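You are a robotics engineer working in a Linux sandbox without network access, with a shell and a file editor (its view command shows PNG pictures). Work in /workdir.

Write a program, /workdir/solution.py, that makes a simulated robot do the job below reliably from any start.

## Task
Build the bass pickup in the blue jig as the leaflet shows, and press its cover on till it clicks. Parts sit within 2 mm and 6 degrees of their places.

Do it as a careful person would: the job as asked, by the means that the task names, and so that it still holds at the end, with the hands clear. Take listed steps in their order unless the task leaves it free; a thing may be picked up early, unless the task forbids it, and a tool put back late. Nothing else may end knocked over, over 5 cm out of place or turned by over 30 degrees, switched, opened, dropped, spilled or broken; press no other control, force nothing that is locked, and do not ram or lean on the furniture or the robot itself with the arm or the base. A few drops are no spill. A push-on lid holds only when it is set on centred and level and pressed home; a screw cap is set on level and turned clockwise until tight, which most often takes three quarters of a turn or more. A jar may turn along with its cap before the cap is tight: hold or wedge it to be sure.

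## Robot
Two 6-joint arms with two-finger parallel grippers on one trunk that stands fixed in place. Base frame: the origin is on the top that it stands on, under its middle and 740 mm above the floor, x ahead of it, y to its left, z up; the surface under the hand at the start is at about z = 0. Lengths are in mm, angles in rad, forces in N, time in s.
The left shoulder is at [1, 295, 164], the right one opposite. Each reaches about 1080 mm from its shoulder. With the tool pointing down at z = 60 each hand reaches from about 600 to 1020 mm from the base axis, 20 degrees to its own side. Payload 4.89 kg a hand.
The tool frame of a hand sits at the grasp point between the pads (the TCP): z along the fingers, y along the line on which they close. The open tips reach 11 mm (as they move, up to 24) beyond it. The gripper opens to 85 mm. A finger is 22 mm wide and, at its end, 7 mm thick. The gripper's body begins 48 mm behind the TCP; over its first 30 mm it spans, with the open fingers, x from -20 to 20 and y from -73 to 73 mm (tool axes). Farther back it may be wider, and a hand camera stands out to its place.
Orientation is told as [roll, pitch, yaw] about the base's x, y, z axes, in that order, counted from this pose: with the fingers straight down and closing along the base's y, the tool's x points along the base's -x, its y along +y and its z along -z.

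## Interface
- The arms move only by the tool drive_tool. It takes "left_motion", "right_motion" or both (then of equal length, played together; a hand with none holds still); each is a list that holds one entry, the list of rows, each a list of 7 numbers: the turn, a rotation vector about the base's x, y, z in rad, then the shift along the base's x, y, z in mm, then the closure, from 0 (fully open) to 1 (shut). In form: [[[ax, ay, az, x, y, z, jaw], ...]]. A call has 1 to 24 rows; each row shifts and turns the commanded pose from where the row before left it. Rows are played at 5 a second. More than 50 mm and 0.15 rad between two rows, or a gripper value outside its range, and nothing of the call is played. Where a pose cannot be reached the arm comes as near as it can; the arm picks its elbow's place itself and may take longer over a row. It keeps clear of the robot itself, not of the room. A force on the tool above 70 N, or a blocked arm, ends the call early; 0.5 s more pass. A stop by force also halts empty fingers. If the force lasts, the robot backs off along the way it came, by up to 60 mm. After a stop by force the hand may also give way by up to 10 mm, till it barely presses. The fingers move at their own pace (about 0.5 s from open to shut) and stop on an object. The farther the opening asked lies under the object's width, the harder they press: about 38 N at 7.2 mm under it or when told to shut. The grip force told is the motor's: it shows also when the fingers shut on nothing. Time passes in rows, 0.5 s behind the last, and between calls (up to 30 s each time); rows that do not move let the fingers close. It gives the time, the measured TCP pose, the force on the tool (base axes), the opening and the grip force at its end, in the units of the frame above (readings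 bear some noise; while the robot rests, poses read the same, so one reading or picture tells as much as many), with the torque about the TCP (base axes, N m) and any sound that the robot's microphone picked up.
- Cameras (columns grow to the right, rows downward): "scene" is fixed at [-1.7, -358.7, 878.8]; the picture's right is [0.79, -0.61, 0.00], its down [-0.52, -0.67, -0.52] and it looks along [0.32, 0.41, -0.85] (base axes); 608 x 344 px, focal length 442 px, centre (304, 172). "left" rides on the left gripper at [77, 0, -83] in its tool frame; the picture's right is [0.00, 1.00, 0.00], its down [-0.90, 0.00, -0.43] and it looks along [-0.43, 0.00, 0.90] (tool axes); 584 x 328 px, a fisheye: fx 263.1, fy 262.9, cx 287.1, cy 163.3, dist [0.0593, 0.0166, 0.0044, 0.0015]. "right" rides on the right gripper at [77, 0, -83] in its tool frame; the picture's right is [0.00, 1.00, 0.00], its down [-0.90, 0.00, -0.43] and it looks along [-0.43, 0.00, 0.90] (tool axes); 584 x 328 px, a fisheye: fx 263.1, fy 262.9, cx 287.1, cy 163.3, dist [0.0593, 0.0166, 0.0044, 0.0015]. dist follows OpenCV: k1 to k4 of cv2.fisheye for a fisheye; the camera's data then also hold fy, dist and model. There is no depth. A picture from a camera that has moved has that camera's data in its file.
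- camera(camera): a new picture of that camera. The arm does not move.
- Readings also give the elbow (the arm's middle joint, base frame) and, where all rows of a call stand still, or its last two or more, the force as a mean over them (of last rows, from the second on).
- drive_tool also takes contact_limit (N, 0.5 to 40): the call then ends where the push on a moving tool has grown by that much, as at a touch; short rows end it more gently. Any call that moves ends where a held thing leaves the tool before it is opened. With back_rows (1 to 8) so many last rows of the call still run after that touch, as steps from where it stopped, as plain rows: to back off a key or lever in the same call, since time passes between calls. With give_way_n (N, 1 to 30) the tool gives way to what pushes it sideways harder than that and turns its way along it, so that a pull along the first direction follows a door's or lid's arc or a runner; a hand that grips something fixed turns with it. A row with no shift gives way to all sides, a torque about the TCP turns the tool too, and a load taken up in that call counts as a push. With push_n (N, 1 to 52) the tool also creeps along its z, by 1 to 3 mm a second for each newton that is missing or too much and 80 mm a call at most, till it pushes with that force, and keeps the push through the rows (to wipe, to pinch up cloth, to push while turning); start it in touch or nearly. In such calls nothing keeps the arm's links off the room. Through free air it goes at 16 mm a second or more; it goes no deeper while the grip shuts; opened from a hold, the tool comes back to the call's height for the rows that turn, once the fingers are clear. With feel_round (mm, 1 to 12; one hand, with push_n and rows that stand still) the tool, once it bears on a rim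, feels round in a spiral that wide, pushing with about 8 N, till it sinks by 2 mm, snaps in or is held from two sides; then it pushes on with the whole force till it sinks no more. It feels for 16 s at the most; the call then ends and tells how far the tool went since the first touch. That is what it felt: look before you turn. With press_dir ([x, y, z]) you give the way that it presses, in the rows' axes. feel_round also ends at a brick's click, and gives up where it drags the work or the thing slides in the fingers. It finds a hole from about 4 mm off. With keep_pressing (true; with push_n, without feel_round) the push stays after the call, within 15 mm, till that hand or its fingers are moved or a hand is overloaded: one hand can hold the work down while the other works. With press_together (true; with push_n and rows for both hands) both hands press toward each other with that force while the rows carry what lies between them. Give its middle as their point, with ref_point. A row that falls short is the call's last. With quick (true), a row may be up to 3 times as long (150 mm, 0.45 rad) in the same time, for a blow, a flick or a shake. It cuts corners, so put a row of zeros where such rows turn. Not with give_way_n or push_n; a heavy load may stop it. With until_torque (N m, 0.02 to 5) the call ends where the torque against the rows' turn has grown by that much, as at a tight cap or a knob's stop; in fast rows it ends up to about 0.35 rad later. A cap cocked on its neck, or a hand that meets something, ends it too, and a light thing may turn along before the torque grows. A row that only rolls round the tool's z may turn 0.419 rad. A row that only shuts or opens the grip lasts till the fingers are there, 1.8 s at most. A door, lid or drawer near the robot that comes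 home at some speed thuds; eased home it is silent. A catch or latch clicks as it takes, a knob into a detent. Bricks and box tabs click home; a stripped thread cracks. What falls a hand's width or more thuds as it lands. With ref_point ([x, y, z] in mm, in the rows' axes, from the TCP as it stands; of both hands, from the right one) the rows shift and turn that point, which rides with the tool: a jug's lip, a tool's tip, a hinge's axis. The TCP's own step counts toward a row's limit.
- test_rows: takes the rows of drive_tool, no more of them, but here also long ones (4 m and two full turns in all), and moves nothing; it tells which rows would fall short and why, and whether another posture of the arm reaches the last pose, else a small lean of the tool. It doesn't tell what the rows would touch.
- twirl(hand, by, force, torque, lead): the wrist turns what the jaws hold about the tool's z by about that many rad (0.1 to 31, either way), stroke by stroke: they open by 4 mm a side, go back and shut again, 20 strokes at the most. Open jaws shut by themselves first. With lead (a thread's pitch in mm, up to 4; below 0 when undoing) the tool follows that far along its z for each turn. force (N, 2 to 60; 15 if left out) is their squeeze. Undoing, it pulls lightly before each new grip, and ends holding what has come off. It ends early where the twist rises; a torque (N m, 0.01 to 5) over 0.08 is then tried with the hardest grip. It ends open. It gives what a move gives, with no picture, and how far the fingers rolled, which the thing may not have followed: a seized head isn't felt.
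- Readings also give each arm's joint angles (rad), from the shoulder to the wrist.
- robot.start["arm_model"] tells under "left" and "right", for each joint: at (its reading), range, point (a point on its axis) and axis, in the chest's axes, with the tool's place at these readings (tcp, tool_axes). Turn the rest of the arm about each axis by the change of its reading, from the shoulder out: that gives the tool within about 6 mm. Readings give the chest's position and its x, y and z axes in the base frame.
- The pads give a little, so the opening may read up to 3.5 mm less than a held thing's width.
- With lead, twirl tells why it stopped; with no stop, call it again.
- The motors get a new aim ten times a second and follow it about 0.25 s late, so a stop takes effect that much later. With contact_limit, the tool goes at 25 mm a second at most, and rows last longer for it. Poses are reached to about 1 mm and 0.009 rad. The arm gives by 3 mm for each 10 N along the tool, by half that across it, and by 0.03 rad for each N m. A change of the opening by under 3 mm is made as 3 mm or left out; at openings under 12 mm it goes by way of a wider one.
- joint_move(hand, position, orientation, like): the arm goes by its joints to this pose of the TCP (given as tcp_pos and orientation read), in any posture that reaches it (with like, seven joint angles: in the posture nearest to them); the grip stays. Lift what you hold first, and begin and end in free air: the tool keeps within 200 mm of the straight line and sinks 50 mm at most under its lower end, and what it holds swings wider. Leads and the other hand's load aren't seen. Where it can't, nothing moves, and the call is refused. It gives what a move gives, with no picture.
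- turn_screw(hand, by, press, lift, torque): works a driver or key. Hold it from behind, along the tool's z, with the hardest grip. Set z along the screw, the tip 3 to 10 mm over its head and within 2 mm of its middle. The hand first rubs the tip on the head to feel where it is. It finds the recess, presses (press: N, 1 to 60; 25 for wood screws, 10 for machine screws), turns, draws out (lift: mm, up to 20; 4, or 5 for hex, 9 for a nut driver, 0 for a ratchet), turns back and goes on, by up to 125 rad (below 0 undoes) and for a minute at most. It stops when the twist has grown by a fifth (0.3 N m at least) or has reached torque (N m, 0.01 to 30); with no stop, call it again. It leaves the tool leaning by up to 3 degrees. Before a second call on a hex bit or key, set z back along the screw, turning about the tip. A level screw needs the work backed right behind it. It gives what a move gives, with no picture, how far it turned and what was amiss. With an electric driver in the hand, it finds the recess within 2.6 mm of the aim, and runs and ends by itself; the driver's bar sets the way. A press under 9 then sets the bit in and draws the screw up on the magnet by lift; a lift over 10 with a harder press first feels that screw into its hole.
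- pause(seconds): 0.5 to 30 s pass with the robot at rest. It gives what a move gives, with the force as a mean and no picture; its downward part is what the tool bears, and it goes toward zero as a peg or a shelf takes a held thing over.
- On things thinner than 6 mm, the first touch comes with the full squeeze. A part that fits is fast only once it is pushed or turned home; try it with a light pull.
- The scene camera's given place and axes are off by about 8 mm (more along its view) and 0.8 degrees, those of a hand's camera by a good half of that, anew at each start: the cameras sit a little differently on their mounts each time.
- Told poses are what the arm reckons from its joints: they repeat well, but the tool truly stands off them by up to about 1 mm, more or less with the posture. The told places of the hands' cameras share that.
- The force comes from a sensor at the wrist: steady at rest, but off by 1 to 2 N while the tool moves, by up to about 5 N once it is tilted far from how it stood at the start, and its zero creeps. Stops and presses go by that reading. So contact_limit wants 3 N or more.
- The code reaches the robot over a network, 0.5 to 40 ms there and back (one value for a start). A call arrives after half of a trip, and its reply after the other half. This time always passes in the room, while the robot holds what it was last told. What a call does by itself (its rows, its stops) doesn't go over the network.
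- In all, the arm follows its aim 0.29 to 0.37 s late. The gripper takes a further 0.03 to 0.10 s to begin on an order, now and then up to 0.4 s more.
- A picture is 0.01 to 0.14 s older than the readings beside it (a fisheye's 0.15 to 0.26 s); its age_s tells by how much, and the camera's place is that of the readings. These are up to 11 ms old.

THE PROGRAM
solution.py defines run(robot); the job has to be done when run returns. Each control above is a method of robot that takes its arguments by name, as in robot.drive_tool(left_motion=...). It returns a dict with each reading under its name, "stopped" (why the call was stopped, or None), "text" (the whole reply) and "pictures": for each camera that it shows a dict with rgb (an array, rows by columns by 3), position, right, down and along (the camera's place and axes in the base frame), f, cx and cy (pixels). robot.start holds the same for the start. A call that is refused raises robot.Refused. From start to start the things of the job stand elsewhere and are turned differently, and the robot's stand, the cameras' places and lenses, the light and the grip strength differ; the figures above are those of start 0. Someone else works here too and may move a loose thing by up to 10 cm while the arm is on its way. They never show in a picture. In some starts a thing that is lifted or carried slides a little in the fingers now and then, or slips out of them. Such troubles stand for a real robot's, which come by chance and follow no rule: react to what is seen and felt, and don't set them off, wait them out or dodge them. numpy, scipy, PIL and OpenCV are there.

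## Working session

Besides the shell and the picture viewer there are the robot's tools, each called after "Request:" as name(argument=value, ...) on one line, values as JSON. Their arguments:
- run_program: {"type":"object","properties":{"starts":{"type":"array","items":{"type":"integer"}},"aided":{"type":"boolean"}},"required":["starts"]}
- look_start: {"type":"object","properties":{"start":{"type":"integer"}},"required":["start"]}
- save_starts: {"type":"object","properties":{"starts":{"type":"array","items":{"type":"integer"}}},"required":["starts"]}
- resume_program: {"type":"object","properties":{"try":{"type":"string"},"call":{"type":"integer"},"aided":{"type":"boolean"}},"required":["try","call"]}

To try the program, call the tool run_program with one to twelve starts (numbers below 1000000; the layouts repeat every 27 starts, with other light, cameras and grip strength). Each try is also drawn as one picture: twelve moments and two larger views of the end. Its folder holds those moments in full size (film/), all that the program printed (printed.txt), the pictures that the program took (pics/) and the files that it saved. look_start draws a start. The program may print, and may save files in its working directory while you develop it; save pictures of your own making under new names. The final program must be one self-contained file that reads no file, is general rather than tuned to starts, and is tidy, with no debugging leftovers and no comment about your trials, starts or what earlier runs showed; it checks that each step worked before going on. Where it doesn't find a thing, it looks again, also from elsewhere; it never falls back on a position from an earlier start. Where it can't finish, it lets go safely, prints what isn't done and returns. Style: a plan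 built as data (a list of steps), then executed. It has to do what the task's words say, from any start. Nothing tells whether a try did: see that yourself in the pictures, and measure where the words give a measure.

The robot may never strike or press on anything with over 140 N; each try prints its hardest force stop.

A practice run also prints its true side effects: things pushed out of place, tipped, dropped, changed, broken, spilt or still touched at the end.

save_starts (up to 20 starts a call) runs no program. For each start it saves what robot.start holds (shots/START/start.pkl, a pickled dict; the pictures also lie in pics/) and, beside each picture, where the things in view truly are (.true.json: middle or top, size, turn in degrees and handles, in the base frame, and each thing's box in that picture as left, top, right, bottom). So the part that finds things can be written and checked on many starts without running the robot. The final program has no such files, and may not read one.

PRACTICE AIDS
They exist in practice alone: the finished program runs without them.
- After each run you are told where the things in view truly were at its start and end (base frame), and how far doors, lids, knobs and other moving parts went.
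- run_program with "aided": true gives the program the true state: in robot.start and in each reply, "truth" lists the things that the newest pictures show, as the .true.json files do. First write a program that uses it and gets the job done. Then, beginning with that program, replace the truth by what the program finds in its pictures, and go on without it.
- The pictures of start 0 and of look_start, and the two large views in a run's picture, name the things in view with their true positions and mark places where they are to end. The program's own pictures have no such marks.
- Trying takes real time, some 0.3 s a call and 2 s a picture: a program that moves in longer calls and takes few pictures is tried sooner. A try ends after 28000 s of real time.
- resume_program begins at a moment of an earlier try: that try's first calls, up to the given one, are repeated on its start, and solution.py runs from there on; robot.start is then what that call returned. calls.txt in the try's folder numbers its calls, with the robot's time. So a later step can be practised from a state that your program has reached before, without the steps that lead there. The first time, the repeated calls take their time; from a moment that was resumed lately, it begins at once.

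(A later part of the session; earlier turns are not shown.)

Request:
run_program(starts=[114,117,1053,1031,1005,1049,1015,1025,1039,1041,1056,1030])

```text
start 114: the program ran to its end; ended at 14 s after 4 calls; force stops 0; side effects: none; picture: runs/027_start114/film.png
truly, at the start (base frame, mm): blue pickup jig middle [251.0, 157.0, 17.0], turned 169.0 degrees; brass baseplate middle [410.0, 340.0, 25.0], turned -90.0 degrees; white spacer frame middle [297.0, 340.0, 18.0], turned -90.0 degrees; grey magnet bar middle [215.0, 340.0, 18.0], turned -90.0 degrees; copper-wound coil middle [303.0, -70.0, 15.0], turned -90.0 degrees; white spacer frame middle [341.0, 340.0, 18.0], turned -90.0 degrees; grey magnet bar middle [257.0, 340.0, 18.0], turned -90.0 degrees; copper-wound coil middle [355.0, -70.0, 15.0], turned -90.0 degrees; steel pole piece middle [348.0, -152.0, 18.0], turned -21.0 degrees; steel pole piece middle [183.0, -18.0, 18.0], turned 131.0 degrees; steel pole piece middle [170.0, -77.0, 10.0], turned -9.0 degrees; steel pole piece middle [170.0, -142.0, 10.0], turned 66.0 degrees; steel pole piece middle [293.0, -168.0, 10.0], turned 119.0 degrees; steel pole piece middle [352.0, 26.0, 10.0], turned -13.0 degrees; steel pole piece middle [183.0, -194.0, 10.0], turned -167.0 degrees; steel pole piece middle [219.0, -184.0, 10.0], turned 109.0 degrees
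truly, at the end (base frame, mm): blue pickup jig middle [251.0, 157.0, 17.0], turned 169.0 degrees; brass baseplate middle [410.0, 340.0, 25.0], turned -90.0 degrees; white spacer frame middle [297.0, 340.0, 18.0], turned -90.0 degrees; grey magnet bar middle [215.0, 340.0, 18.0], turned -90.0 degrees; copper-wound coil middle [303.0, -70.0, 15.0], turned -90.0 degrees; white spacer frame middle [341.0, 340.0, 18.0], turned -90.0 degrees; grey magnet bar middle [257.0, 340.0, 18.0], turned -90.0 degrees; copper-wound coil middle [355.0, -70.0, 15.0], turned -90.0 degrees; steel pole piece middle [348.0, -152.0, 18.0], turned -21.0 degrees; steel pole piece middle [183.0, -18.0, 18.0], turned 131.0 degrees; steel pole piece middle [352.0, 26.0, 10.0], turned -13.0 degrees; black pickup cover middle [417.0, -70.0, 19.0], turned -90.0 degrees
ok [310. 145.   0.]

start 117: the program ran to its end; ended at 9 s after 3 calls; force stops 0; side effects: none; picture: runs/027_start117/film.png
truly, at the start (base frame, mm): blue pickup jig middle [407.0, 76.0, 17.0], turned 91.0 degrees; brass baseplate middle [460.0, 290.0, 25.0], turned -90.0 degrees; white spacer frame middle [347.0, 290.0, 18.0], turned -90.0 degrees; grey magnet bar middle [265.0, 290.0, 18.0], turned -90.0 degrees; copper-wound coil middle [353.0, -120.0, 15.0], turned -90.0 degrees; white spacer frame middle [391.0, 290.0, 18.0], turned -90.0 degrees; grey magnet bar middle [307.0, 290.0, 18.0], turned -90.0 degrees; copper-wound coil middle [405.0, -120.0, 15.0], turned -90.0 degrees; steel pole piece middle [237.0, -90.0, 18.0], turned 1.0 degrees; steel pole piece middle [406.0, -198.0, 18.0], turned 99.0 degrees; steel pole piece middle [205.0, -150.0, 10.0], turned -136.0 degrees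; steel pole piece middle [278.0, -262.0, 10.0], turned -179.0 degrees; steel pole piece middle [231.0, -146.0, 18.0], turned 58.0 degrees; steel pole piece middle [376.0, -39.0, 18.0], turned -65.0 degrees; steel pole piece middle [427.0, -29.0, 10.0], turned 152.0 degrees; steel pole piece middle [319.0, -218.0, 10.0], turned 91.0 degrees
truly, at the end (base frame, mm): blue pickup jig middle [407.0, 76.0, 17.0], turned 91.0 degrees; brass baseplate middle [460.0, 290.0, 25.0], turned -90.0 degrees; white spacer frame middle [347.0, 290.0, 18.0], turned -90.0 degrees; grey magnet bar middle [265.0, 290.0, 18.0], turned -90.0 degrees; copper-wound coil middle [353.0, -120.0, 15.0], turned -90.0 degrees; white spacer frame middle [391.0, 290.0, 18.0], turned -90.0 degrees; grey magnet bar middle [307.0, 290.0, 18.0], turned -90.0 degrees; copper-wound coil middle [405.0, -120.0, 15.0], turned -90.0 degrees; steel pole piece middle [237.0, -90.0, 18.0], turned 1.0 degrees; steel pole piece middle [406.0, -198.0, 18.0], turned 99.0 degrees; steel pole piece middle [205.0, -150.0, 10.0], turned -136.0 degrees; steel pole piece middle [278.0, -262.0, 10.0], turned -179.0 degrees; steel pole piece middle [231.0, -146.0, 18.0], turned 58.0 degrees; steel pole piece middle [376.0, -39.0, 18.0], turned -65.0 degrees; steel pole piece middle [427.0, -29.0, 10.0], turned 152.0 degrees; steel pole piece middle [319.0, -218.0, 10.0], turned 91.0 degrees
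ok [355.  75.   0.]

start 1053: the program ran to its end; ended at 13 s after 4 calls; force stops 0; side effects: none; picture: runs/027_start1053/film.png
truly, at the start (base frame, mm): blue pickup jig middle [310.0, 135.0, 17.0], turned -90.0 degrees; brass baseplate middle [410.0, 340.0, 25.0], turned -90.0 degrees; white spacer frame middle [297.0, 340.0, 18.0], turned -90.0 degrees; grey magnet bar middle [215.0, 340.0, 18.0], turned -90.0 degrees; copper-wound coil middle [303.0, -70.0, 15.0], turned -90.0 degrees; white spacer frame middle [341.0, 340.0, 18.0], turned -90.0 degrees; grey magnet bar middle [257.0, 340.0, 18.0], turned -90.0 degrees; copper-wound coil middle [355.0, -70.0, 15.0], turned -90.0 degrees; steel pole piece middle [239.0, 27.0, 10.0], turned 98.0 degrees; steel pole piece middle [267.0, 27.0, 10.0], turned 48.0 degrees; steel pole piece middle [258.0, -219.0, 10.0], turned 32.0 degrees; steel pole piece middle [291.0, 19.0, 10.0], turned 91.0 degrees; steel pole piece middle [343.0, 22.0, 10.0], turned -42.0 degrees; steel pole piece middle [198.0, -187.0, 10.0], turned -176.0 degrees; steel pole piece middle [250.0, -134.0, 18.0], turned 180.0 degrees; black pickup cover middle [417.0, -70.0, 19.0], turned -90.0 degrees
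truly, at the end (base frame, mm): blue pickup jig middle [310.0, 135.0, 17.0], turned -90.0 degrees; brass baseplate middle [410.0, 340.0, 25.0], turned -90.0 degrees; white spacer frame middle [297.0, 340.0, 18.0], turned -90.0 degrees; grey magnet bar middle [215.0, 340.0, 18.0], turned -90.0 degrees; copper-wound coil middle [303.0, -70.0, 15.0], turned -90.0 degrees; white spacer frame middle [341.0, 340.0, 18.0], turned -90.0 degrees; grey magnet bar middle [257.0, 340.0, 18.0], turned -90.0 degrees; copper-wound coil middle [355.0, -70.0, 15.0], turned -90.0 degrees; steel pole piece middle [239.0, 27.0, 10.0], turned 98.0 degrees; steel pole piece middle [267.0, 27.0, 10.0], turned 48.0 degrees; steel pole piece middle [258.0, -219.0, 10.0], turned 32.0 degrees; steel pole piece middle [291.0, 19.0, 10.0], turned 91.0 degrees; steel pole piece middle [343.0, 22.0, 10.0], turned -42.0 degrees; steel pole piece middle [198.0, -187.0, 10.0], turned -176.0 degrees; steel pole piece middle [250.0, -134.0, 18.0], turned 180.0 degrees; black pickup cover middle [417.0, -70.0, 19.0], turned -90.0 degrees
ok [325. 145.   0.]

start 1031: the program ran to its end; ended at 9 s after 3 calls; force stops 0; side effects: none; picture: runs/027_start1031/film.png
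truly, at the start (base frame, mm): blue pickup jig middle [314.0, 52.0, 17.0], turned 174.0 degrees; brass baseplate middle [460.0, 290.0, 25.0], turned -90.0 degrees; white spacer frame middle [347.0, 290.0, 18.0], turned -90.0 degrees; grey magnet bar middle [265.0, 290.0, 18.0], turned -90.0 degrees; copper-wound coil middle [353.0, -120.0, 15.0], turned -90.0 degrees; white spacer frame middle [391.0, 290.0, 18.0], turned -90.0 degrees; grey magnet bar middle [307.0, 290.0, 18.0], turned -90.0 degrees; copper-wound coil middle [405.0, -120.0, 15.0], turned -90.0 degrees; steel pole piece middle [351.0, -42.0, 18.0], turned 84.0 degrees; steel pole piece middle [375.0, -219.0, 10.0], turned -78.0 degrees; steel pole piece middle [279.0, -244.0, 10.0], turned -14.0 degrees; steel pole piece middle [199.0, -119.0, 10.0], turned -55.0 degrees; steel pole piece middle [235.0, -241.0, 10.0], turned -160.0 degrees; steel pole piece middle [485.0, -203.0, 18.0], turned 113.0 degrees; steel pole piece middle [514.0, -205.0, 10.0], turned 169.0 degrees; steel pole piece middle [200.0, -202.0, 10.0], turned -11.0 degrees
truly, at the end (base frame, mm): blue pickup jig middle [314.0, 52.0, 17.0], turned 174.0 degrees; brass baseplate middle [460.0, 290.0, 25.0], turned -90.0 degrees; white spacer frame middle [347.0, 290.0, 18.0], turned -90.0 degrees; grey magnet bar middle [265.0, 290.0, 18.0], turned -90.0 degrees; copper-wound coil middle [353.0, -120.0, 15.0], turned -90.0 degrees; white spacer frame middle [391.0, 290.0, 18.0], turned -90.0 degrees; grey magnet bar middle [307.0, 290.0, 18.0], turned -90.0 degrees; copper-wound coil middle [405.0, -120.0, 15.0], turned -90.0 degrees; steel pole piece middle [351.0, -42.0, 18.0], turned 84.0 degrees; steel pole piece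 middle [375.0, -219.0, 10.0], turned -78.0 degrees; steel pole piece middle [279.0, -244.0, 10.0], turned -14.0 degrees; steel pole piece middle [485.0, -203.0, 18.0], turned 113.0 degrees; steel pole piece middle [514.0, -205.0, 10.0], turned 169.0 degrees; steel pole piece middle [300.0, -152.0, 18.0], turned 54.0 degrees; black pickup cover middle [467.0, -120.0, 19.0], turned -90.0 degrees
ok [350.  80.   0.]

start 1005: the program ran to its end; ended at 10 s after 3 calls; force stops 0; side effects: none; picture: runs/027_start1005/film.png
truly, at the start (base frame, mm): blue pickup jig middle [251.0, 157.0, 17.0], turned 169.0 degrees; brass baseplate middle [410.0, 340.0, 25.0], turned -90.0 degrees; white spacer frame middle [297.0, 340.0, 18.0], turned -90.0 degrees; grey magnet bar middle [215.0, 340.0, 18.0], turned -90.0 degrees; copper-wound coil middle [303.0, -70.0, 15.0], turned -90.0 degrees; white spacer frame middle [341.0, 340.0, 18.0], turned -90.0 degrees; grey magnet bar middle [257.0, 340.0, 18.0], turned -90.0 degrees; copper-wound coil middle [355.0, -70.0, 15.0], turned -90.0 degrees; steel pole piece middle [348.0, -152.0, 18.0], turned -21.0 degrees; steel pole piece middle [183.0, -18.0, 18.0], turned 131.0 degrees; steel pole piece middle [170.0, -77.0, 10.0], turned -9.0 degrees; steel pole piece middle [170.0, -142.0, 10.0], turned 66.0 degrees; steel pole piece middle [118.0, -201.0, 10.0], turned 171.0 degrees; steel pole piece middle [293.0, -168.0, 10.0], turned 119.0 degrees; steel pole piece middle [352.0, 26.0, 10.0], turned -13.0 degrees; steel pole piece middle [183.0, -194.0, 10.0], turned -167.0 degrees
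truly, at the end (base frame, mm): blue pickup jig middle [251.0, 157.0, 17.0], turned 169.0 degrees; brass baseplate middle [410.0, 340.0, 25.0], turned -90.0 degrees; white spacer frame middle [297.0, 340.0, 18.0], turned -90.0 degrees; grey magnet bar middle [215.0, 340.0, 18.0], turned -90.0 degrees; copper-wound coil middle [303.0, -70.0, 15.0], turned -90.0 degrees; white spacer frame middle [341.0, 340.0, 18.0], turned -90.0 degrees; grey magnet bar middle [257.0, 340.0, 18.0], turned -90.0 degrees; copper-wound coil middle [355.0, -70.0, 15.0], turned -90.0 degrees; steel pole piece middle [348.0, -152.0, 18.0], turned -21.0 degrees; steel pole piece middle [183.0, -18.0, 18.0], turned 131.0 degrees; steel pole piece middle [170.0, -77.0, 10.0], turned -9.0 degrees; steel pole piece middle [170.0, -142.0, 10.0], turned 66.0 degrees; steel pole piece middle [118.0, -201.0, 10.0], turned 171.0 degrees; steel pole piece middle [293.0, -168.0, 10.0], turned 119.0 degrees; steel pole piece middle [352.0, 26.0, 10.0], turned -13.0 degrees; steel pole piece middle [183.0, -194.0, 10.0], turned -167.0 degrees
ok [315. 125.   0.]

start 1049: the program ran to its end; ended at 13 s after 4 calls; force stops 0; side effects: none; picture: runs/027_start1049/film.png
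truly, at the start (base frame, mm): blue pickup jig middle [298.0, 140.0, 17.0], turned 67.0 degrees; brass baseplate middle [410.0, 340.0, 25.0], turned -90.0 degrees; white spacer frame middle [297.0, 340.0, 18.0], turned -90.0 degrees; grey magnet bar middle [215.0, 340.0, 18.0], turned -90.0 degrees; copper-wound coil middle [303.0, -70.0, 15.0], turned -90.0 degrees; white spacer frame middle [341.0, 340.0, 18.0], turned -90.0 degrees; grey magnet bar middle [257.0, 340.0, 18.0], turned -90.0 degrees; copper-wound coil middle [355.0, -70.0, 15.0], turned -90.0 degrees; steel pole piece middle [340.0, -163.0, 10.0], turned 33.0 degrees; steel pole piece middle [417.0, 28.0, 10.0], turned 149.0 degrees; steel pole piece middle [312.0, -170.0, 10.0], turned -177.0 degrees; steel pole piece middle [283.0, -162.0, 9.0], turned 109.0 degrees; steel pole piece middle [267.0, -207.0, 10.0], turned 155.0 degrees; black pickup cover middle [417.0, -70.0, 19.0], turned -90.0 degrees; bass pickup leaflet middle [546.0, 135.0, 133.0], turned -90.0 degrees; red t-shirt middle [462.0, -273.0, 44.0], its own corners (two of the hem, then the upper outer ends) [[368.0, -280.0, 3.0], [472.0, -254.0, 2.0], [381.0, -401.0, 12.0], [393.0, -213.0, 1.0]], the middle of its top edge [572.0, -305.0, 5.0], 12% lying open
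truly, at the end (base frame, mm): blue pickup jig middle [298.0, 140.0, 17.0], turned 67.0 degrees; brass baseplate middle [410.0, 340.0, 25.0], turned -90.0 degrees; white spacer frame middle [297.0, 340.0, 18.0], turned -90.0 degrees; grey magnet bar middle [215.0, 340.0, 18.0], turned -90.0 degrees; copper-wound coil middle [303.0, -70.0, 15.0], turned -90.0 degrees; white spacer frame middle [341.0, 340.0, 18.0], turned -90.0 degrees; grey magnet bar middle [257.0, 340.0, 18.0], turned -90.0 degrees; copper-wound coil middle [355.0, -70.0, 15.0], turned -90.0 degrees; steel pole piece middle [340.0, -163.0, 10.0], turned 33.0 degrees; steel pole piece middle [417.0, 28.0, 10.0], turned 149.0 degrees; steel pole piece middle [158.0, -81.0, 10.0], turned 85.0 degrees; steel pole piece middle [312.0, -170.0, 10.0], turned -177.0 degrees; steel pole piece middle [184.0, -30.0, 18.0], turned 41.0 degrees; steel pole piece middle [283.0, -162.0, 9.0], turned 109.0 degrees; steel pole piece middle [267.0, -207.0, 10.0], turned 155.0 degrees; black pickup cover middle [417.0, -70.0, 19.0], turned -90.0 degrees
ok [330. 135.   0.]

start 1015: the program ran to its end; ended at 9 s after 3 calls; force stops 0; side effects: none; picture: runs/027_start1015/film.png
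truly, at the start (base frame, mm): blue pickup jig middle [310.0, 135.0, 17.0], turned -90.0 degrees; brass baseplate middle [410.0, 340.0, 25.0], turned -90.0 degrees; white spacer frame middle [297.0, 340.0, 18.0], turned -90.0 degrees; grey magnet bar middle [215.0, 340.0, 18.0], turned -90.0 degrees; copper-wound coil middle [303.0, -70.0, 15.0], turned -90.0 degrees; white spacer frame middle [341.0, 340.0, 18.0], turned -90.0 degrees; grey magnet bar middle [257.0, 340.0, 18.0], turned -90.0 degrees; copper-wound coil middle [343.0, -134.0, 15.0], turned 89.0 degrees; steel pole piece middle [427.0, -153.0, 18.0], turned -34.0 degrees; steel pole piece middle [180.0, 30.0, 10.0], turned -18.0 degrees; steel pole piece middle [193.0, -166.0, 10.0], turned 35.0 degrees; steel pole piece middle [280.0, -169.0, 10.0], turned -90.0 degrees; steel pole piece middle [260.0, -219.0, 10.0], turned -23.0 degrees; steel pole piece middle [226.0, 30.0, 10.0], turned -138.0 degrees; steel pole piece middle [344.0, 12.0, 18.0], turned 131.0 degrees; steel pole piece middle [227.0, -162.0, 10.0], turned -44.0 degrees
truly, at the end (base frame, mm): blue pickup jig middle [310.0, 135.0, 17.0], turned -90.0 degrees; brass baseplate middle [410.0, 340.0, 25.0], turned -90.0 degrees; white spacer frame middle [297.0, 340.0, 18.0], turned -90.0 degrees; grey magnet bar middle [215.0, 340.0, 18.0], turned -90.0 degrees; copper-wound coil middle [303.0, -70.0, 15.0], turned -90.0 degrees; white spacer frame middle [341.0, 340.0, 18.0], turned -90.0 degrees; grey magnet bar middle [257.0, 340.0, 18.0], turned -90.0 degrees; copper-wound coil middle [343.0, -134.0, 15.0], turned 89.0 degrees; steel pole piece middle [427.0, -153.0, 18.0], turned -34.0 degrees; steel pole piece middle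 [180.0, 30.0, 10.0], turned -18.0 degrees; steel pole piece middle [193.0, -166.0, 10.0], turned 35.0 degrees; steel pole piece middle [280.0, -169.0, 10.0], turned -90.0 degrees; steel pole piece middle [260.0, -219.0, 10.0], turned -23.0 degrees; steel pole piece middle [226.0, 30.0, 10.0], turned -138.0 degrees; steel pole piece middle [344.0, 12.0, 18.0], turned 131.0 degrees; steel pole piece middle [227.0, -162.0, 10.0], turned -44.0 degrees
ok [290. 120.   0.]

start 1025: the program ran to its end; ended at 13 s after 4 calls; force stops 0; side effects: none; picture: runs/027_start1025/film.png
truly, at the start (base frame, mm): blue pickup jig middle [310.0, 135.0, 17.0], turned -90.0 degrees; brass baseplate middle [410.0, 340.0, 25.0], turned -90.0 degrees; white spacer frame middle [297.0, 340.0, 18.0], turned -90.0 degrees; grey magnet bar middle [215.0, 340.0, 18.0], turned -90.0 degrees; copper-wound coil middle [303.0, -70.0, 15.0], turned -90.0 degrees; white spacer frame middle [341.0, 340.0, 18.0], turned -90.0 degrees; grey magnet bar middle [257.0, 340.0, 18.0], turned -90.0 degrees; copper-wound coil middle [355.0, -70.0, 15.0], turned -90.0 degrees; steel pole piece middle [174.0, -23.0, 10.0], turned 101.0 degrees; steel pole piece middle [173.0, 28.0, 10.0], turned -115.0 degrees; steel pole piece middle [212.0, -189.0, 10.0], turned -136.0 degrees; steel pole piece middle [248.0, -213.0, 10.0], turned 91.0 degrees; steel pole piece middle [300.0, 14.0, 18.0], turned -140.0 degrees; steel pole piece middle [250.0, -70.0, 18.0], turned -180.0 degrees; steel pole piece middle [289.0, -206.0, 10.0], turned 48.0 degrees; black pickup cover middle [417.0, -70.0, 19.0], turned -90.0 degrees
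truly, at the end (base frame, mm): blue pickup jig middle [310.0, 135.0, 17.0], turned -90.0 degrees; brass baseplate middle [410.0, 340.0, 25.0], turned -90.0 degrees; white spacer frame middle [297.0, 340.0, 18.0], turned -90.0 degrees; grey magnet bar middle [215.0, 340.0, 18.0], turned -90.0 degrees; copper-wound coil middle [303.0, -70.0, 15.0], turned -90.0 degrees; white spacer frame middle [341.0, 340.0, 18.0], turned -90.0 degrees; grey magnet bar middle [257.0, 340.0, 18.0], turned -90.0 degrees; copper-wound coil middle [355.0, -70.0, 15.0], turned -90.0 degrees; steel pole piece middle [174.0, -23.0, 10.0], turned 101.0 degrees; steel pole piece middle [173.0, 28.0, 10.0], turned -115.0 degrees; steel pole piece middle [121.0, -186.0, 10.0], turned -40.0 degrees; steel pole piece middle [212.0, -189.0, 10.0], turned -136.0 degrees; steel pole piece middle [248.0, -213.0, 10.0], turned 91.0 degrees; steel pole piece middle [173.0, -58.0, 10.0], turned 78.0 degrees; steel pole piece middle [300.0, 14.0, 18.0], turned -140.0 degrees; steel pole piece middle [250.0, -70.0, 18.0], turned -180.0 degrees
ok [320. 120.   0.]

start 1039: the program ran to its end; ended at 14 s after 4 calls; force stops 0; side effects: none; picture: runs/027_start1039/film.png
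truly, at the start (base frame, mm): blue pickup jig middle [360.0, 85.0, 17.0], turned -90.0 degrees; brass baseplate middle [460.0, 290.0, 25.0], turned -90.0 degrees; white spacer frame middle [347.0, 290.0, 18.0], turned -90.0 degrees; grey magnet bar middle [265.0, 290.0, 18.0], turned -90.0 degrees; copper-wound coil middle [353.0, -120.0, 15.0], turned -90.0 degrees; white spacer frame middle [391.0, 290.0, 18.0], turned -90.0 degrees; grey magnet bar middle [307.0, 290.0, 18.0], turned -90.0 degrees; copper-wound coil middle [405.0, -120.0, 15.0], turned -90.0 degrees; steel pole piece middle [230.0, -29.0, 10.0], turned -74.0 degrees; steel pole piece middle [474.0, -40.0, 18.0], turned -11.0 degrees; steel pole piece middle [216.0, -212.0, 10.0], turned 23.0 degrees; steel pole piece middle [237.0, -158.0, 18.0], turned 114.0 degrees; steel pole piece middle [229.0, -255.0, 10.0], turned 117.0 degrees; steel pole piece middle [485.0, -203.0, 18.0], turned -111.0 degrees; steel pole piece middle [397.0, -21.0, 10.0], turned -97.0 degrees; steel pole piece middle [281.0, -261.0, 10.0], turned -173.0 degrees
truly, at the end (base frame, mm): blue pickup jig middle [360.0, 85.0, 17.0], turned -90.0 degrees; brass baseplate middle [460.0, 290.0, 25.0], turned -90.0 degrees; white spacer frame middle [347.0, 290.0, 18.0], turned -90.0 degrees; grey magnet bar middle [265.0, 290.0, 18.0], turned -90.0 degrees; copper-wound coil middle [353.0, -120.0, 15.0], turned -90.0 degrees; white spacer frame middle [391.0, 290.0, 18.0], turned -90.0 degrees; grey magnet bar middle [307.0, 290.0, 18.0], turned -90.0 degrees; copper-wound coil middle [405.0, -120.0, 15.0], turned -90.0 degrees; steel pole piece middle [230.0, -29.0, 10.0], turned -74.0 degrees; steel pole piece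 middle [474.0, -40.0, 18.0], turned -11.0 degrees; steel pole piece middle [216.0, -212.0, 10.0], turned 23.0 degrees; steel pole piece middle [237.0, -158.0, 18.0], turned 114.0 degrees; steel pole piece middle [229.0, -255.0, 10.0], turned 117.0 degrees; steel pole piece middle [485.0, -203.0, 18.0], turned -111.0 degrees; steel pole piece middle [397.0, -21.0, 10.0], turned -97.0 degrees; steel pole piece middle [281.0, -261.0, 10.0], turned -173.0 degrees
ok [355.  85.   0.]

start 1041: the program ran to its end; ended at 9 s after 3 calls; force stops 0; side effects: none; picture: runs/027_start1041/film.png
truly, at the start (base frame, mm): blue pickup jig middle [250.0, 132.0, 17.0], turned -11.0 degrees; brass baseplate middle [410.0, 340.0, 25.0], turned -90.0 degrees; white spacer frame middle [297.0, 340.0, 18.0], turned -90.0 degrees; grey magnet bar middle [215.0, 340.0, 18.0], turned -90.0 degrees; copper-wound coil middle [303.0, -70.0, 15.0], turned -90.0 degrees; white spacer frame middle [341.0, 340.0, 18.0], turned -90.0 degrees; grey magnet bar middle [257.0, 340.0, 18.0], turned -90.0 degrees; copper-wound coil middle [355.0, -70.0, 15.0], turned -90.0 degrees; steel pole piece middle [291.0, 7.0, 18.0], turned -122.0 degrees; steel pole piece middle [392.0, 29.0, 10.0], turned 156.0 degrees; steel pole piece middle [167.0, -120.0, 10.0], turned -100.0 degrees; steel pole piece middle [263.0, -184.0, 10.0], turned -94.0 degrees; steel pole piece middle [154.0, -61.0, 10.0], turned -47.0 degrees; steel pole piece middle [301.0, -167.0, 10.0], turned 7.0 degrees; steel pole piece middle [347.0, 7.0, 18.0], turned -114.0 degrees; steel pole piece middle [250.0, -70.0, 18.0], turned 180.0 degrees
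truly, at the end (base frame, mm): blue pickup jig middle [250.0, 132.0, 17.0], turned -11.0 degrees; brass baseplate middle [410.0, 340.0, 25.0], turned -90.0 degrees; white spacer frame middle [297.0, 340.0, 18.0], turned -90.0 degrees; grey magnet bar middle [215.0, 340.0, 18.0], turned -90.0 degrees; copper-wound coil middle [303.0, -70.0, 15.0], turned -90.0 degrees; white spacer frame middle [341.0, 340.0, 18.0], turned -90.0 degrees; grey magnet bar middle [257.0, 340.0, 18.0], turned -90.0 degrees; copper-wound coil middle [355.0, -70.0, 15.0], turned -90.0 degrees; steel pole piece middle [291.0, 7.0, 18.0], turned -122.0 degrees; steel pole piece middle [392.0, 29.0, 10.0], turned 156.0 degrees; steel pole piece middle [167.0, -120.0, 10.0], turned -100.0 degrees; steel pole piece middle [263.0, -184.0, 10.0], turned -94.0 degrees; steel pole piece middle [154.0, -61.0, 10.0], turned -47.0 degrees; steel pole piece middle [301.0, -167.0, 10.0], turned 7.0 degrees; steel pole piece middle [347.0, 7.0, 18.0], turned -114.0 degrees; steel pole piece middle [250.0, -70.0, 18.0], turned 180.0 degrees
ok [300. 145.   0.]

start 1056: the program ran to its end; ended at 9 s after 3 calls; force stops 0; side effects: none; picture: runs/027_start1056/film.png
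truly, at the start (base frame, mm): blue pickup jig middle [359.0, 138.0, 17.0], turned 177.0 degrees; brass baseplate middle [460.0, 290.0, 25.0], turned -90.0 degrees; white spacer frame middle [347.0, 290.0, 18.0], turned -90.0 degrees; grey magnet bar middle [265.0, 290.0, 18.0], turned -90.0 degrees; copper-wound coil middle [353.0, -120.0, 15.0], turned -90.0 degrees; white spacer frame middle [391.0, 290.0, 18.0], turned -90.0 degrees; grey magnet bar middle [307.0, 290.0, 18.0], turned -90.0 degrees; copper-wound coil middle [405.0, -120.0, 15.0], turned -90.0 degrees; steel pole piece middle [432.0, -22.0, 10.0], turned -64.0 degrees; steel pole piece middle [373.0, -24.0, 10.0], turned -129.0 degrees; steel pole piece middle [230.0, -156.0, 18.0], turned 83.0 degrees; steel pole piece middle [219.0, -130.0, 10.0], turned 3.0 degrees; steel pole piece middle [275.0, -219.0, 10.0], turned 97.0 degrees; steel pole piece middle [281.0, -23.0, 10.0], turned -56.0 degrees; steel pole piece middle [327.0, -30.0, 9.0], turned -105.0 degrees; steel pole piece middle [233.0, -195.0, 18.0], turned -71.0 degrees
truly, at the end (base frame, mm): blue pickup jig middle [359.0, 138.0, 17.0], turned 177.0 degrees; brass baseplate middle [460.0, 290.0, 25.0], turned -90.0 degrees; white spacer frame middle [347.0, 290.0, 18.0], turned -90.0 degrees; grey magnet bar middle [265.0, 290.0, 18.0], turned -90.0 degrees; copper-wound coil middle [353.0, -120.0, 15.0], turned -90.0 degrees; white spacer frame middle [391.0, 290.0, 18.0], turned -90.0 degrees; grey magnet bar middle [307.0, 290.0, 18.0], turned -90.0 degrees; copper-wound coil middle [405.0, -120.0, 15.0], turned -90.0 degrees; steel pole piece middle [432.0, -22.0, 10.0], turned -64.0 degrees; steel pole piece middle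 [373.0, -24.0, 10.0], turned -129.0 degrees; steel pole piece middle [230.0, -156.0, 18.0], turned 83.0 degrees; steel pole piece middle [219.0, -130.0, 10.0], turned 3.0 degrees; steel pole piece middle [275.0, -219.0, 10.0], turned 97.0 degrees; steel pole piece middle [281.0, -23.0, 10.0], turned -56.0 degrees; steel pole piece middle [327.0, -30.0, 9.0], turned -105.0 degrees; steel pole piece middle [233.0, -195.0, 18.0], turned -71.0 degrees
ok [370.  85.   0.]

start 1030: the program ran to its end; ended at 12 s after 3 calls; force stops 0; side effects: none; picture: runs/027_start1030/film.png
truly, at the start (base frame, mm): blue pickup jig middle [326.0, -35.0, 17.0], turned -165.0 degrees; brass baseplate middle [460.0, 140.0, 25.0], turned -90.0 degrees; white spacer frame middle [347.0, 140.0, 18.0], turned -90.0 degrees; grey magnet bar middle [265.0, 140.0, 18.0], turned -90.0 degrees; copper-wound coil middle [353.0, -270.0, 15.0], turned -90.0 degrees; white spacer frame middle [391.0, 140.0, 18.0], turned -90.0 degrees; grey magnet bar middle [307.0, 140.0, 18.0], turned -90.0 degrees; copper-wound coil middle [405.0, -270.0, 15.0], turned -90.0 degrees; steel pole piece middle [388.0, -369.0, 10.0], turned -90.0 degrees; steel pole piece middle [293.0, -171.0, 10.0], turned 36.0 degrees; steel pole piece middle [201.0, -347.0, 10.0], turned -125.0 degrees; steel pole piece middle [173.0, -412.0, 10.0], turned 136.0 degrees; steel pole piece middle [331.0, -399.0, 10.0], turned 41.0 degrees; steel pole piece middle [262.0, -169.0, 5.0], turned 180.0 degrees; steel pole piece middle [354.0, -354.0, 18.0], turned -69.0 degrees; steel pole piece middle [295.0, -412.0, 10.0], turned 153.0 degrees
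truly, at the end (base frame, mm): blue pickup jig middle [326.0, -35.0, 17.0], turned -165.0 degrees; brass baseplate middle [460.0, 140.0, 25.0], turned -90.0 degrees; white spacer frame middle [347.0, 140.0, 18.0], turned -90.0 degrees; grey magnet bar middle [265.0, 140.0, 18.0], turned -90.0 degrees; copper-wound coil middle [353.0, -270.0, 15.0], turned -90.0 degrees; white spacer frame middle [391.0, 140.0, 18.0], turned -90.0 degrees; grey magnet bar middle [307.0, 140.0, 18.0], turned -90.0 degrees; copper-wound coil middle [405.0, -270.0, 15.0], turned -90.0 degrees; steel pole piece middle [388.0, -369.0, 10.0], turned -90.0 degrees; steel pole piece middle [293.0, -171.0, 10.0], turned 36.0 degrees; steel pole piece middle [331.0, -399.0, 10.0], turned 41.0 degrees; steel pole piece middle [262.0, -169.0, 5.0], turned 180.0 degrees; steel pole piece middle [354.0, -354.0, 18.0], turned -69.0 degrees; steel pole piece middle [295.0, -412.0, 10.0], turned 153.0 degrees; steel pole piece middle [305.0, -368.0, 5.0], turned 0.0 degrees; steel pole piece middle [235.0, -408.0, 10.0], turned 65.0 degrees
ok [370. -60.   0.]
```

View /workdir/runs/027_start114/film.png

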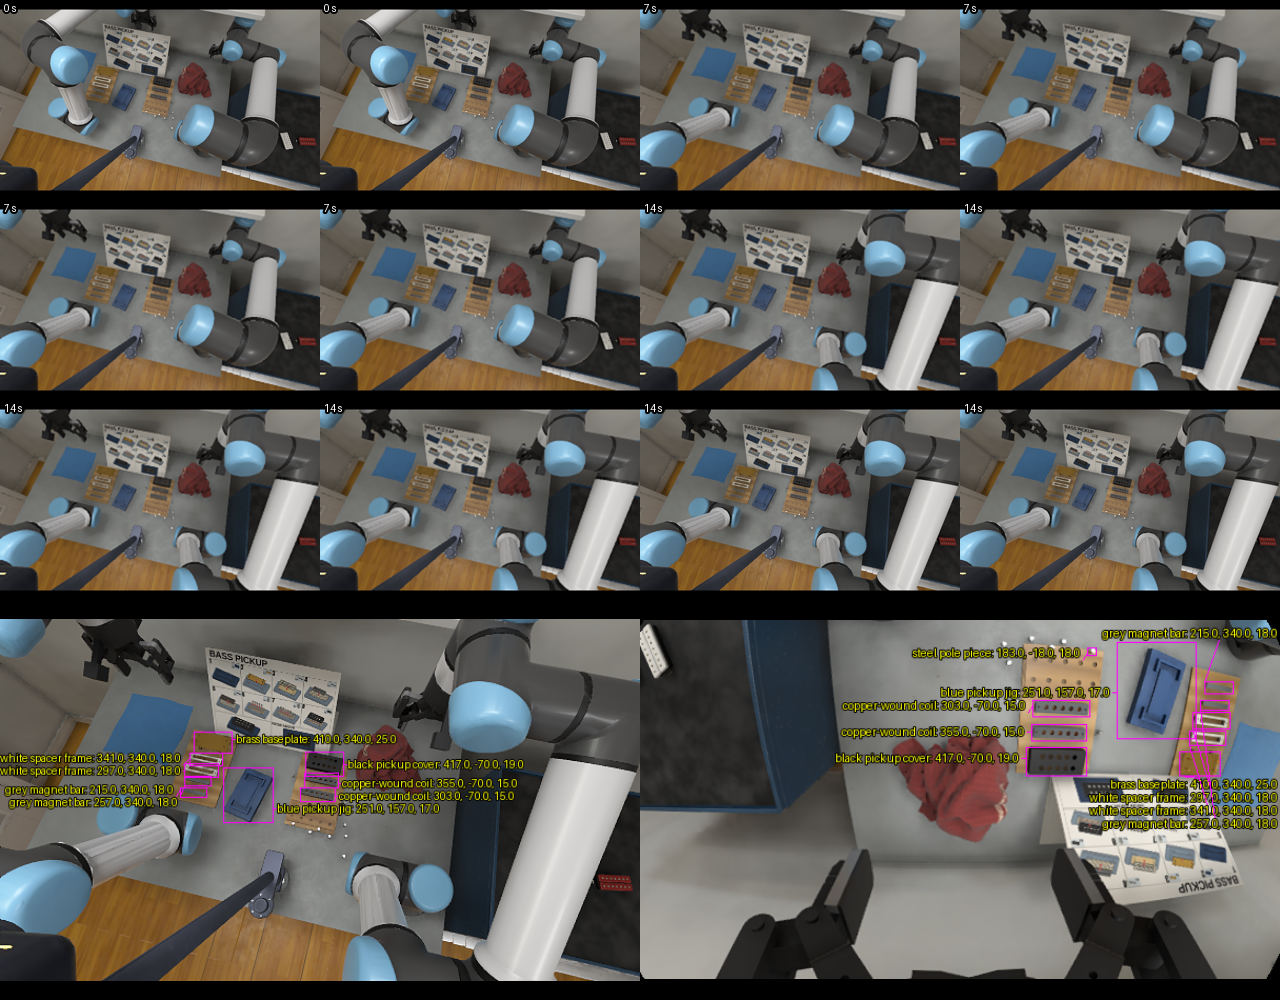

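```bash
cd /workdir && grep -v 'test:' runs/022_start119/log.txt | sed -n '/^== 16/,/^== 17/p' | cut -c1-200 | grep -v '^   #' ; echo; grep -v 'test:' runs/022_start119/log.txt | sed -n '/^== 16/,/^== 17/p' | grep -B9 -A1 ' search' | cut -c1-170 | sed -n 1,60p
```

```text
== 16 near pole piece 5 after call 523 t=764.2 cpu=72
 grasp right at [ 221.38 -144.72    4.75   90.     67.27] NONE
 inspect True [ 221.73 -144.57    4.75   90.     67.73]
 review pole piece missing 0 poles missing 0
 grasp right at [ 221.73 -144.57    4.75   90.     67.73] NONE
 inspect True [ 219.78 -137.96    4.75   90.     67.73]
 search pole piece [ 211.13 -133.96    4.75] missing 0 [array([ 219.78, -137.96,    4.75,   90.  ,   67.73])]
 drag from [ 221.73 -144.57    4.75   90.     67.73] by [-10.6   10.61   0.  ]
 grasp right at [ 219.78 -137.96    4.75   90.     67.73] NONE
 inspect True [ 214.67 -130.18    4.75   90.     65.73]
 search pole piece [ 209.17 -127.35    4.75] missing 0 [array([ 214.67, -130.18,    4.75,   90.  ,   65.73])]
 drag from [ 219.78 -137.96    4.75   90.     67.73] by [-10.6   10.61   0.  ]
 grasp right at [ 214.67 -130.18    4.75   90.     65.73] cost 32.8 [ 209.33 -142.03   28.15    0.      0.     65.73] 9.5 16.0 False
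 confirm #578 pole piece True [ 214.67 -130.35    4.75   90.     65.73] 0.54
!! near pole piece 5: the fingers missed the pole piece
 inspect True [ 221.2  -132.85    4.75   90.     65.55]
 search pole piece [ 214.67 -130.35    4.75] missing 0 [array([ 221.2 , -132.85,    4.75,   90.  ,   65.55])]
 grasp right at [ 221.2  -132.85    4.75   90.     65.55] NONE
 inspect True [ 221.2  -133.03    4.75   90.     65.73]
 review pole piece missing 0 poles missing 0
 grasp right at [ 221.2  -133.03    4.75   90.     65.73] NONE
 inspect True [ 216.1  -125.57    4.75   90.     65.73]
 search pole piece [ 210.6  -122.42    4.75] missing 0 [array([ 216.1 , -125.57,    4.75,   90.  ,   65.73])]
 drag from [ 221.2  -133.03    4.75   90.     65.73] by [-10.6   10.61   0.  ]
 grasp right at [ 216.1  -125.57    4.75   90.     65.73] cost 38.8 [ 208.8  -122.28   26.15    0.      0.    155.73] 19.0 30.0 False
 confirm #632 pole piece True [ 216.27 -125.74    4.75   90.     65.73] 0.47
 set_down [197.01 -64.59  55.53  -0.08   0.1   -0.08]
 inspect True [189.55 -64.37   4.75  90.    95.73]
 grasp right at [189.55 -64.37   4.75  90.    95.73] cost 27.4 [189.55 -64.37  27.65   0.     0.    95.73] 9.5 20.5 False
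 confirm #661 pole piece True [189.55 -64.7    4.75  90.    95.73] 0.38
 set_down [189.27 -64.8   57.99   0.     0.08  89.87]
 inspect True [185.92 -63.97   4.75  90.    92.01]
 grasp right at [185.92 -63.97   4.75  90.    92.01] cost 17.6 [185.16 -42.24  23.46   0.    57.3   92.01] 9.5 20.5 False
 confirm #684 pole piece True [186.42 -64.29   4.75  90.    92.01] 0.12
 set_down [264.42  -0.15  59.87   0.   -32.93  89.98]
 grasp right at [264.63  25.05   9.5    0.     0.    89.98] cost 0.9 [264.63  25.05  38.4    0.     0.    90.  ] 9.5 20.5 True
 confirm #700 pole piece True [265.13  24.55   9.5    0.     0.     0.  ] 0.73
 gauge shift [ 0.06  0.   -0.02  0.01 -0.39 -0.  ]
 sight #709 grip [ -0.04  -0.02 -29.02   0.01  -0.28  -0.  ] ag 0.57 jig [360.01  83.85  -0.25  -0.     0.01 -89.93] 0.43 off seat [  10.56  -28.81   40.83   -0.08   -0.28 -179.92]
 sight #712 grip [ -0.04  -0.02 -29.02   0.01  -0.28  -0.  ] ag 0.39 jig [360.14  84.1   -0.33  -0.01   0.02 -90.03] 0.47 off seat [   0.07    0.25   20.32    0.11    0.14 -179.8 ]
 insert True (0, 0) err [-0.2  -0.29  0.32] [0.11 0.14 0.2 ] lowest 0.0
 seat #721 True [-0.  0.  0. -0.  0. -0.] [0.45 1.5 ]
== 17 cover after call 721 t=1065.6 cpu=109

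   #535 r n5 d [-10.6   10.61   0.  ] co=15 -> [ 210.6 -133.9   33. ] [   5    0 2681] F [-1.2 -4.   7.3] w 0.0  
   #536 r n6 d [ 0.  0. 40.]  -> [ 210.3 -133.    71.1] [   2   -4 2681] F [ 0.4 -0.4 -0.1] w 0.0  
   #538 r n23 d [24.29 -0.57 26.6 ]  -> [ 235.5 -132.8   98.7] [ -2 248  -4] F [ 0.1 -0.4  0.3] w 85.2  
   #541 r n14 d [-4.01 88.48 -0.26]  -> [232.  -44.4  98.6] [  -3  255 1564] F [-0.4  0.2 -0.2] w 85.2  
   #544 r n24 d [  -0.18 -177.92   -0.23]  -> [ 232.3 -221.4   98.5] [   -5   253 -1569] F [ 0.2 -0.7  0.4] w 85.2  
   #545 r n1 d [0. 0. 0.]  -> [ 232.4 -221.3   98.6] [   -5   253 -1567] F [ 0.  -1.   0.9] w 85.2  
   #548 r n16 d [ 21.69  83.93 -28.04]  -> [ 252.8 -136.9   70.6] [  0 -98  -5] F [-0.9 -0.6  0.2] w 85.2  
   #551 r n14 d [-33.35  32.99  -0.17]  -> [ 219.  -104.5   70.2] [  -1  -96 1569] F [-0.1 -0.7  0.4] w 85.2  
 inspect True [ 219.78 -137.96    4.75   90.     67.73]
 search pole piece [ 211.13 -133.96    4.75] missing 0 [array([ 219.78, -137.96,    4.75,   90.  ,   67.73])]
 drag from [ 221.73 -144.57    4.75   90.     67.73] by [-10.6   10.61   0.  ]
--
   #558 r n5 d [-10.6   10.61   0.  ] co=15 -> [ 209.4 -127.8   33.5] [   2    6 2674] F [-0.8 -2.1  6.2] w 0.0  
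   #559 r n5 d [ 0.  0. 40.]  -> [ 208.5 -127.3   71.3] [   2    0 2679] F [-0.1 -0.1  0.5] w 0.0  
   #561 r n23 d [24.27  0.09 26.61]  -> [ 233.9 -127.5   98.8] [ -2 246   0] F [ 0.3 -0.4  0. ] w 85.2  
   #564 r n14 d [-4.11 88.87 -0.28]  -> [230.3 -38.5  98.8] [   0  253 1573] F [-0.2 -0.2 -0.1] w 85.2  
   #567 r n24 d [  -0.26 -177.71   -0.29]  -> [ 230.7 -215.6   98.1] [    5   249 -1564] F [ 0.1 -0.6  0.5] w 85.2  
   #568 r n1 d [0. 0. 0.]  -> [ 230.5 -215.5   98. ] [    3   249 -1564] F [ 0.3 -0.4  0.8] w 85.2  
   #571 r n16 d [ 18.36  85.85 -27.86]  -> [ 248.5 -130.5   70.4] [   0 -101    0] F [-0.9 -0.5  0.3] w 85.2  
   #574 r n14 d [-33.64  33.56  -0.11]  -> [214.6 -97.1  70.4] [  -3  -99 1571] F [ 0.  -0.9  1. ] w 85.2  
 inspect True [ 214.67 -130.18    4.75   90.     65.73]
 search pole piece [ 209.17 -127.35    4.75] missing 0 [array([ 214.67, -130.18,    4.75,   90.  ,   65.73])]
 drag from [ 219.78 -137.96    4.75   90.     67.73] by [-10.6   10.61   0.  ]
--
!! near pole piece 5: the fingers missed the pole piece
   #584 r n3 d [ 0.  0. 25.]  -> [ 209.2 -142.2   53.3] [  -2   -3 1150] F [ 0.3 -0.4  0.2] w 16.0  
   #586 r n13 d [29.19 11.87 43.61]  -> [ 239.1 -129.8   97.4] [ -4 249   0] F [ 0.6 -0.1  0.5] w 84.8  
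   #589 r n14 d [-4.02 88.66  0.13]  -> [235.1 -41.5  97.5] [   3  255 1567] F [0.2 0.  0.1] w 84.8  
   #592 r n24 d [  -0.06 -177.71    0.1 ]  -> [ 235.7 -218.4   97.3] [   -2   253 -1576] F [-0.3 -0.2  0.4] w 84.8  
   #593 r n1 d [0. 0. 0.]  -> [ 235.8 -218.4   97.4] [   -2   253 -1574] F [0.2 0.  0.6] w 84.8  
   #596 r n16 d [ 19.12  85.96 -27.68]  -> [ 255.4 -133.    69. ] [   0 -101    0] F [-0.3 -0.5  0.1] w 84.8  
   #599 r n14 d [-33.85  33.46   0.31]  -> [221.8 -99.9  69.6] [   5 -100 1567] F [ 0.1 -1.   0.3] w 84.8  
 inspect True [ 221.2  -132.85    4.75   90.     65.55]
 search pole piece [ 214.67 -130.35    4.75] missing 0 [array([ 221.2 , -132.85,    4.75,   90.  ,   65.55])]
 grasp right at [ 221.2  -132.85    4.75   90.     65.55] NONE
--
   #612 r n5 d [-10.6   10.61   0.  ] co=15 -> [ 210.5 -123.6   33. ] [  -3   -7 -780] F [-2.9 -3.9  8.5] w 0.0  
   #613 r n6 d [ 0.  0. 40.]  -> [ 210.1 -122.9   71.3] [   0   -4 -780] F [-0.3 -0.2  0.4] w 0.0  
   #615 r n10 d [24.01  0.31 26.48]  -> [ 234.3 -123.    97.8] [ -2 255  -2] F [ 0.  -0.8  0.2] w 84.8  
   #618 r n14 d [-3.8  89.01  0.02]  -> [230.9 -33.7  97.9] [   0  251 1573] F [ 0.1 -0.2  0.1] w 84.8  
   #621 r n24 d [  -0.02 -177.67   -0.02]  -> [ 231.  -210.7   97.2] [   -2   252 -1574] F [-0.1 -0.6  1.2] w 84.8  
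   #622 r n1 d [0. 0. 0.]  -> [ 231.  -210.6   97.2] [   -2   251 -1572] F [ 0.  -0.5  1.2] w 84.8  
   #625 r n16 d [ 18.81  85.35 -27.62]  -> [ 248.8 -125.6   69.8] [  -2 -100    5] F [-0.3 -1.   0.8] w 84.8  
   #628 r n14 d [-33.24  33.42   0.07]  -> [215.5 -92.4  69.6] [   5 -101 1569] F [ 0.2 -1.2  1.2] w 84.8  
 inspect True [ 216.1  -125.57    4.75   90.     65.73]
 search pole piece [ 210.6  -122.42    4.75] missing 0 [array([ 216.1 , -125.57,    4.75,   90.  ,   65.73])]
 drag from [ 221.2  -133.03    4.75   90.     65.73] by [-10.6   10.61   0.  ]
```

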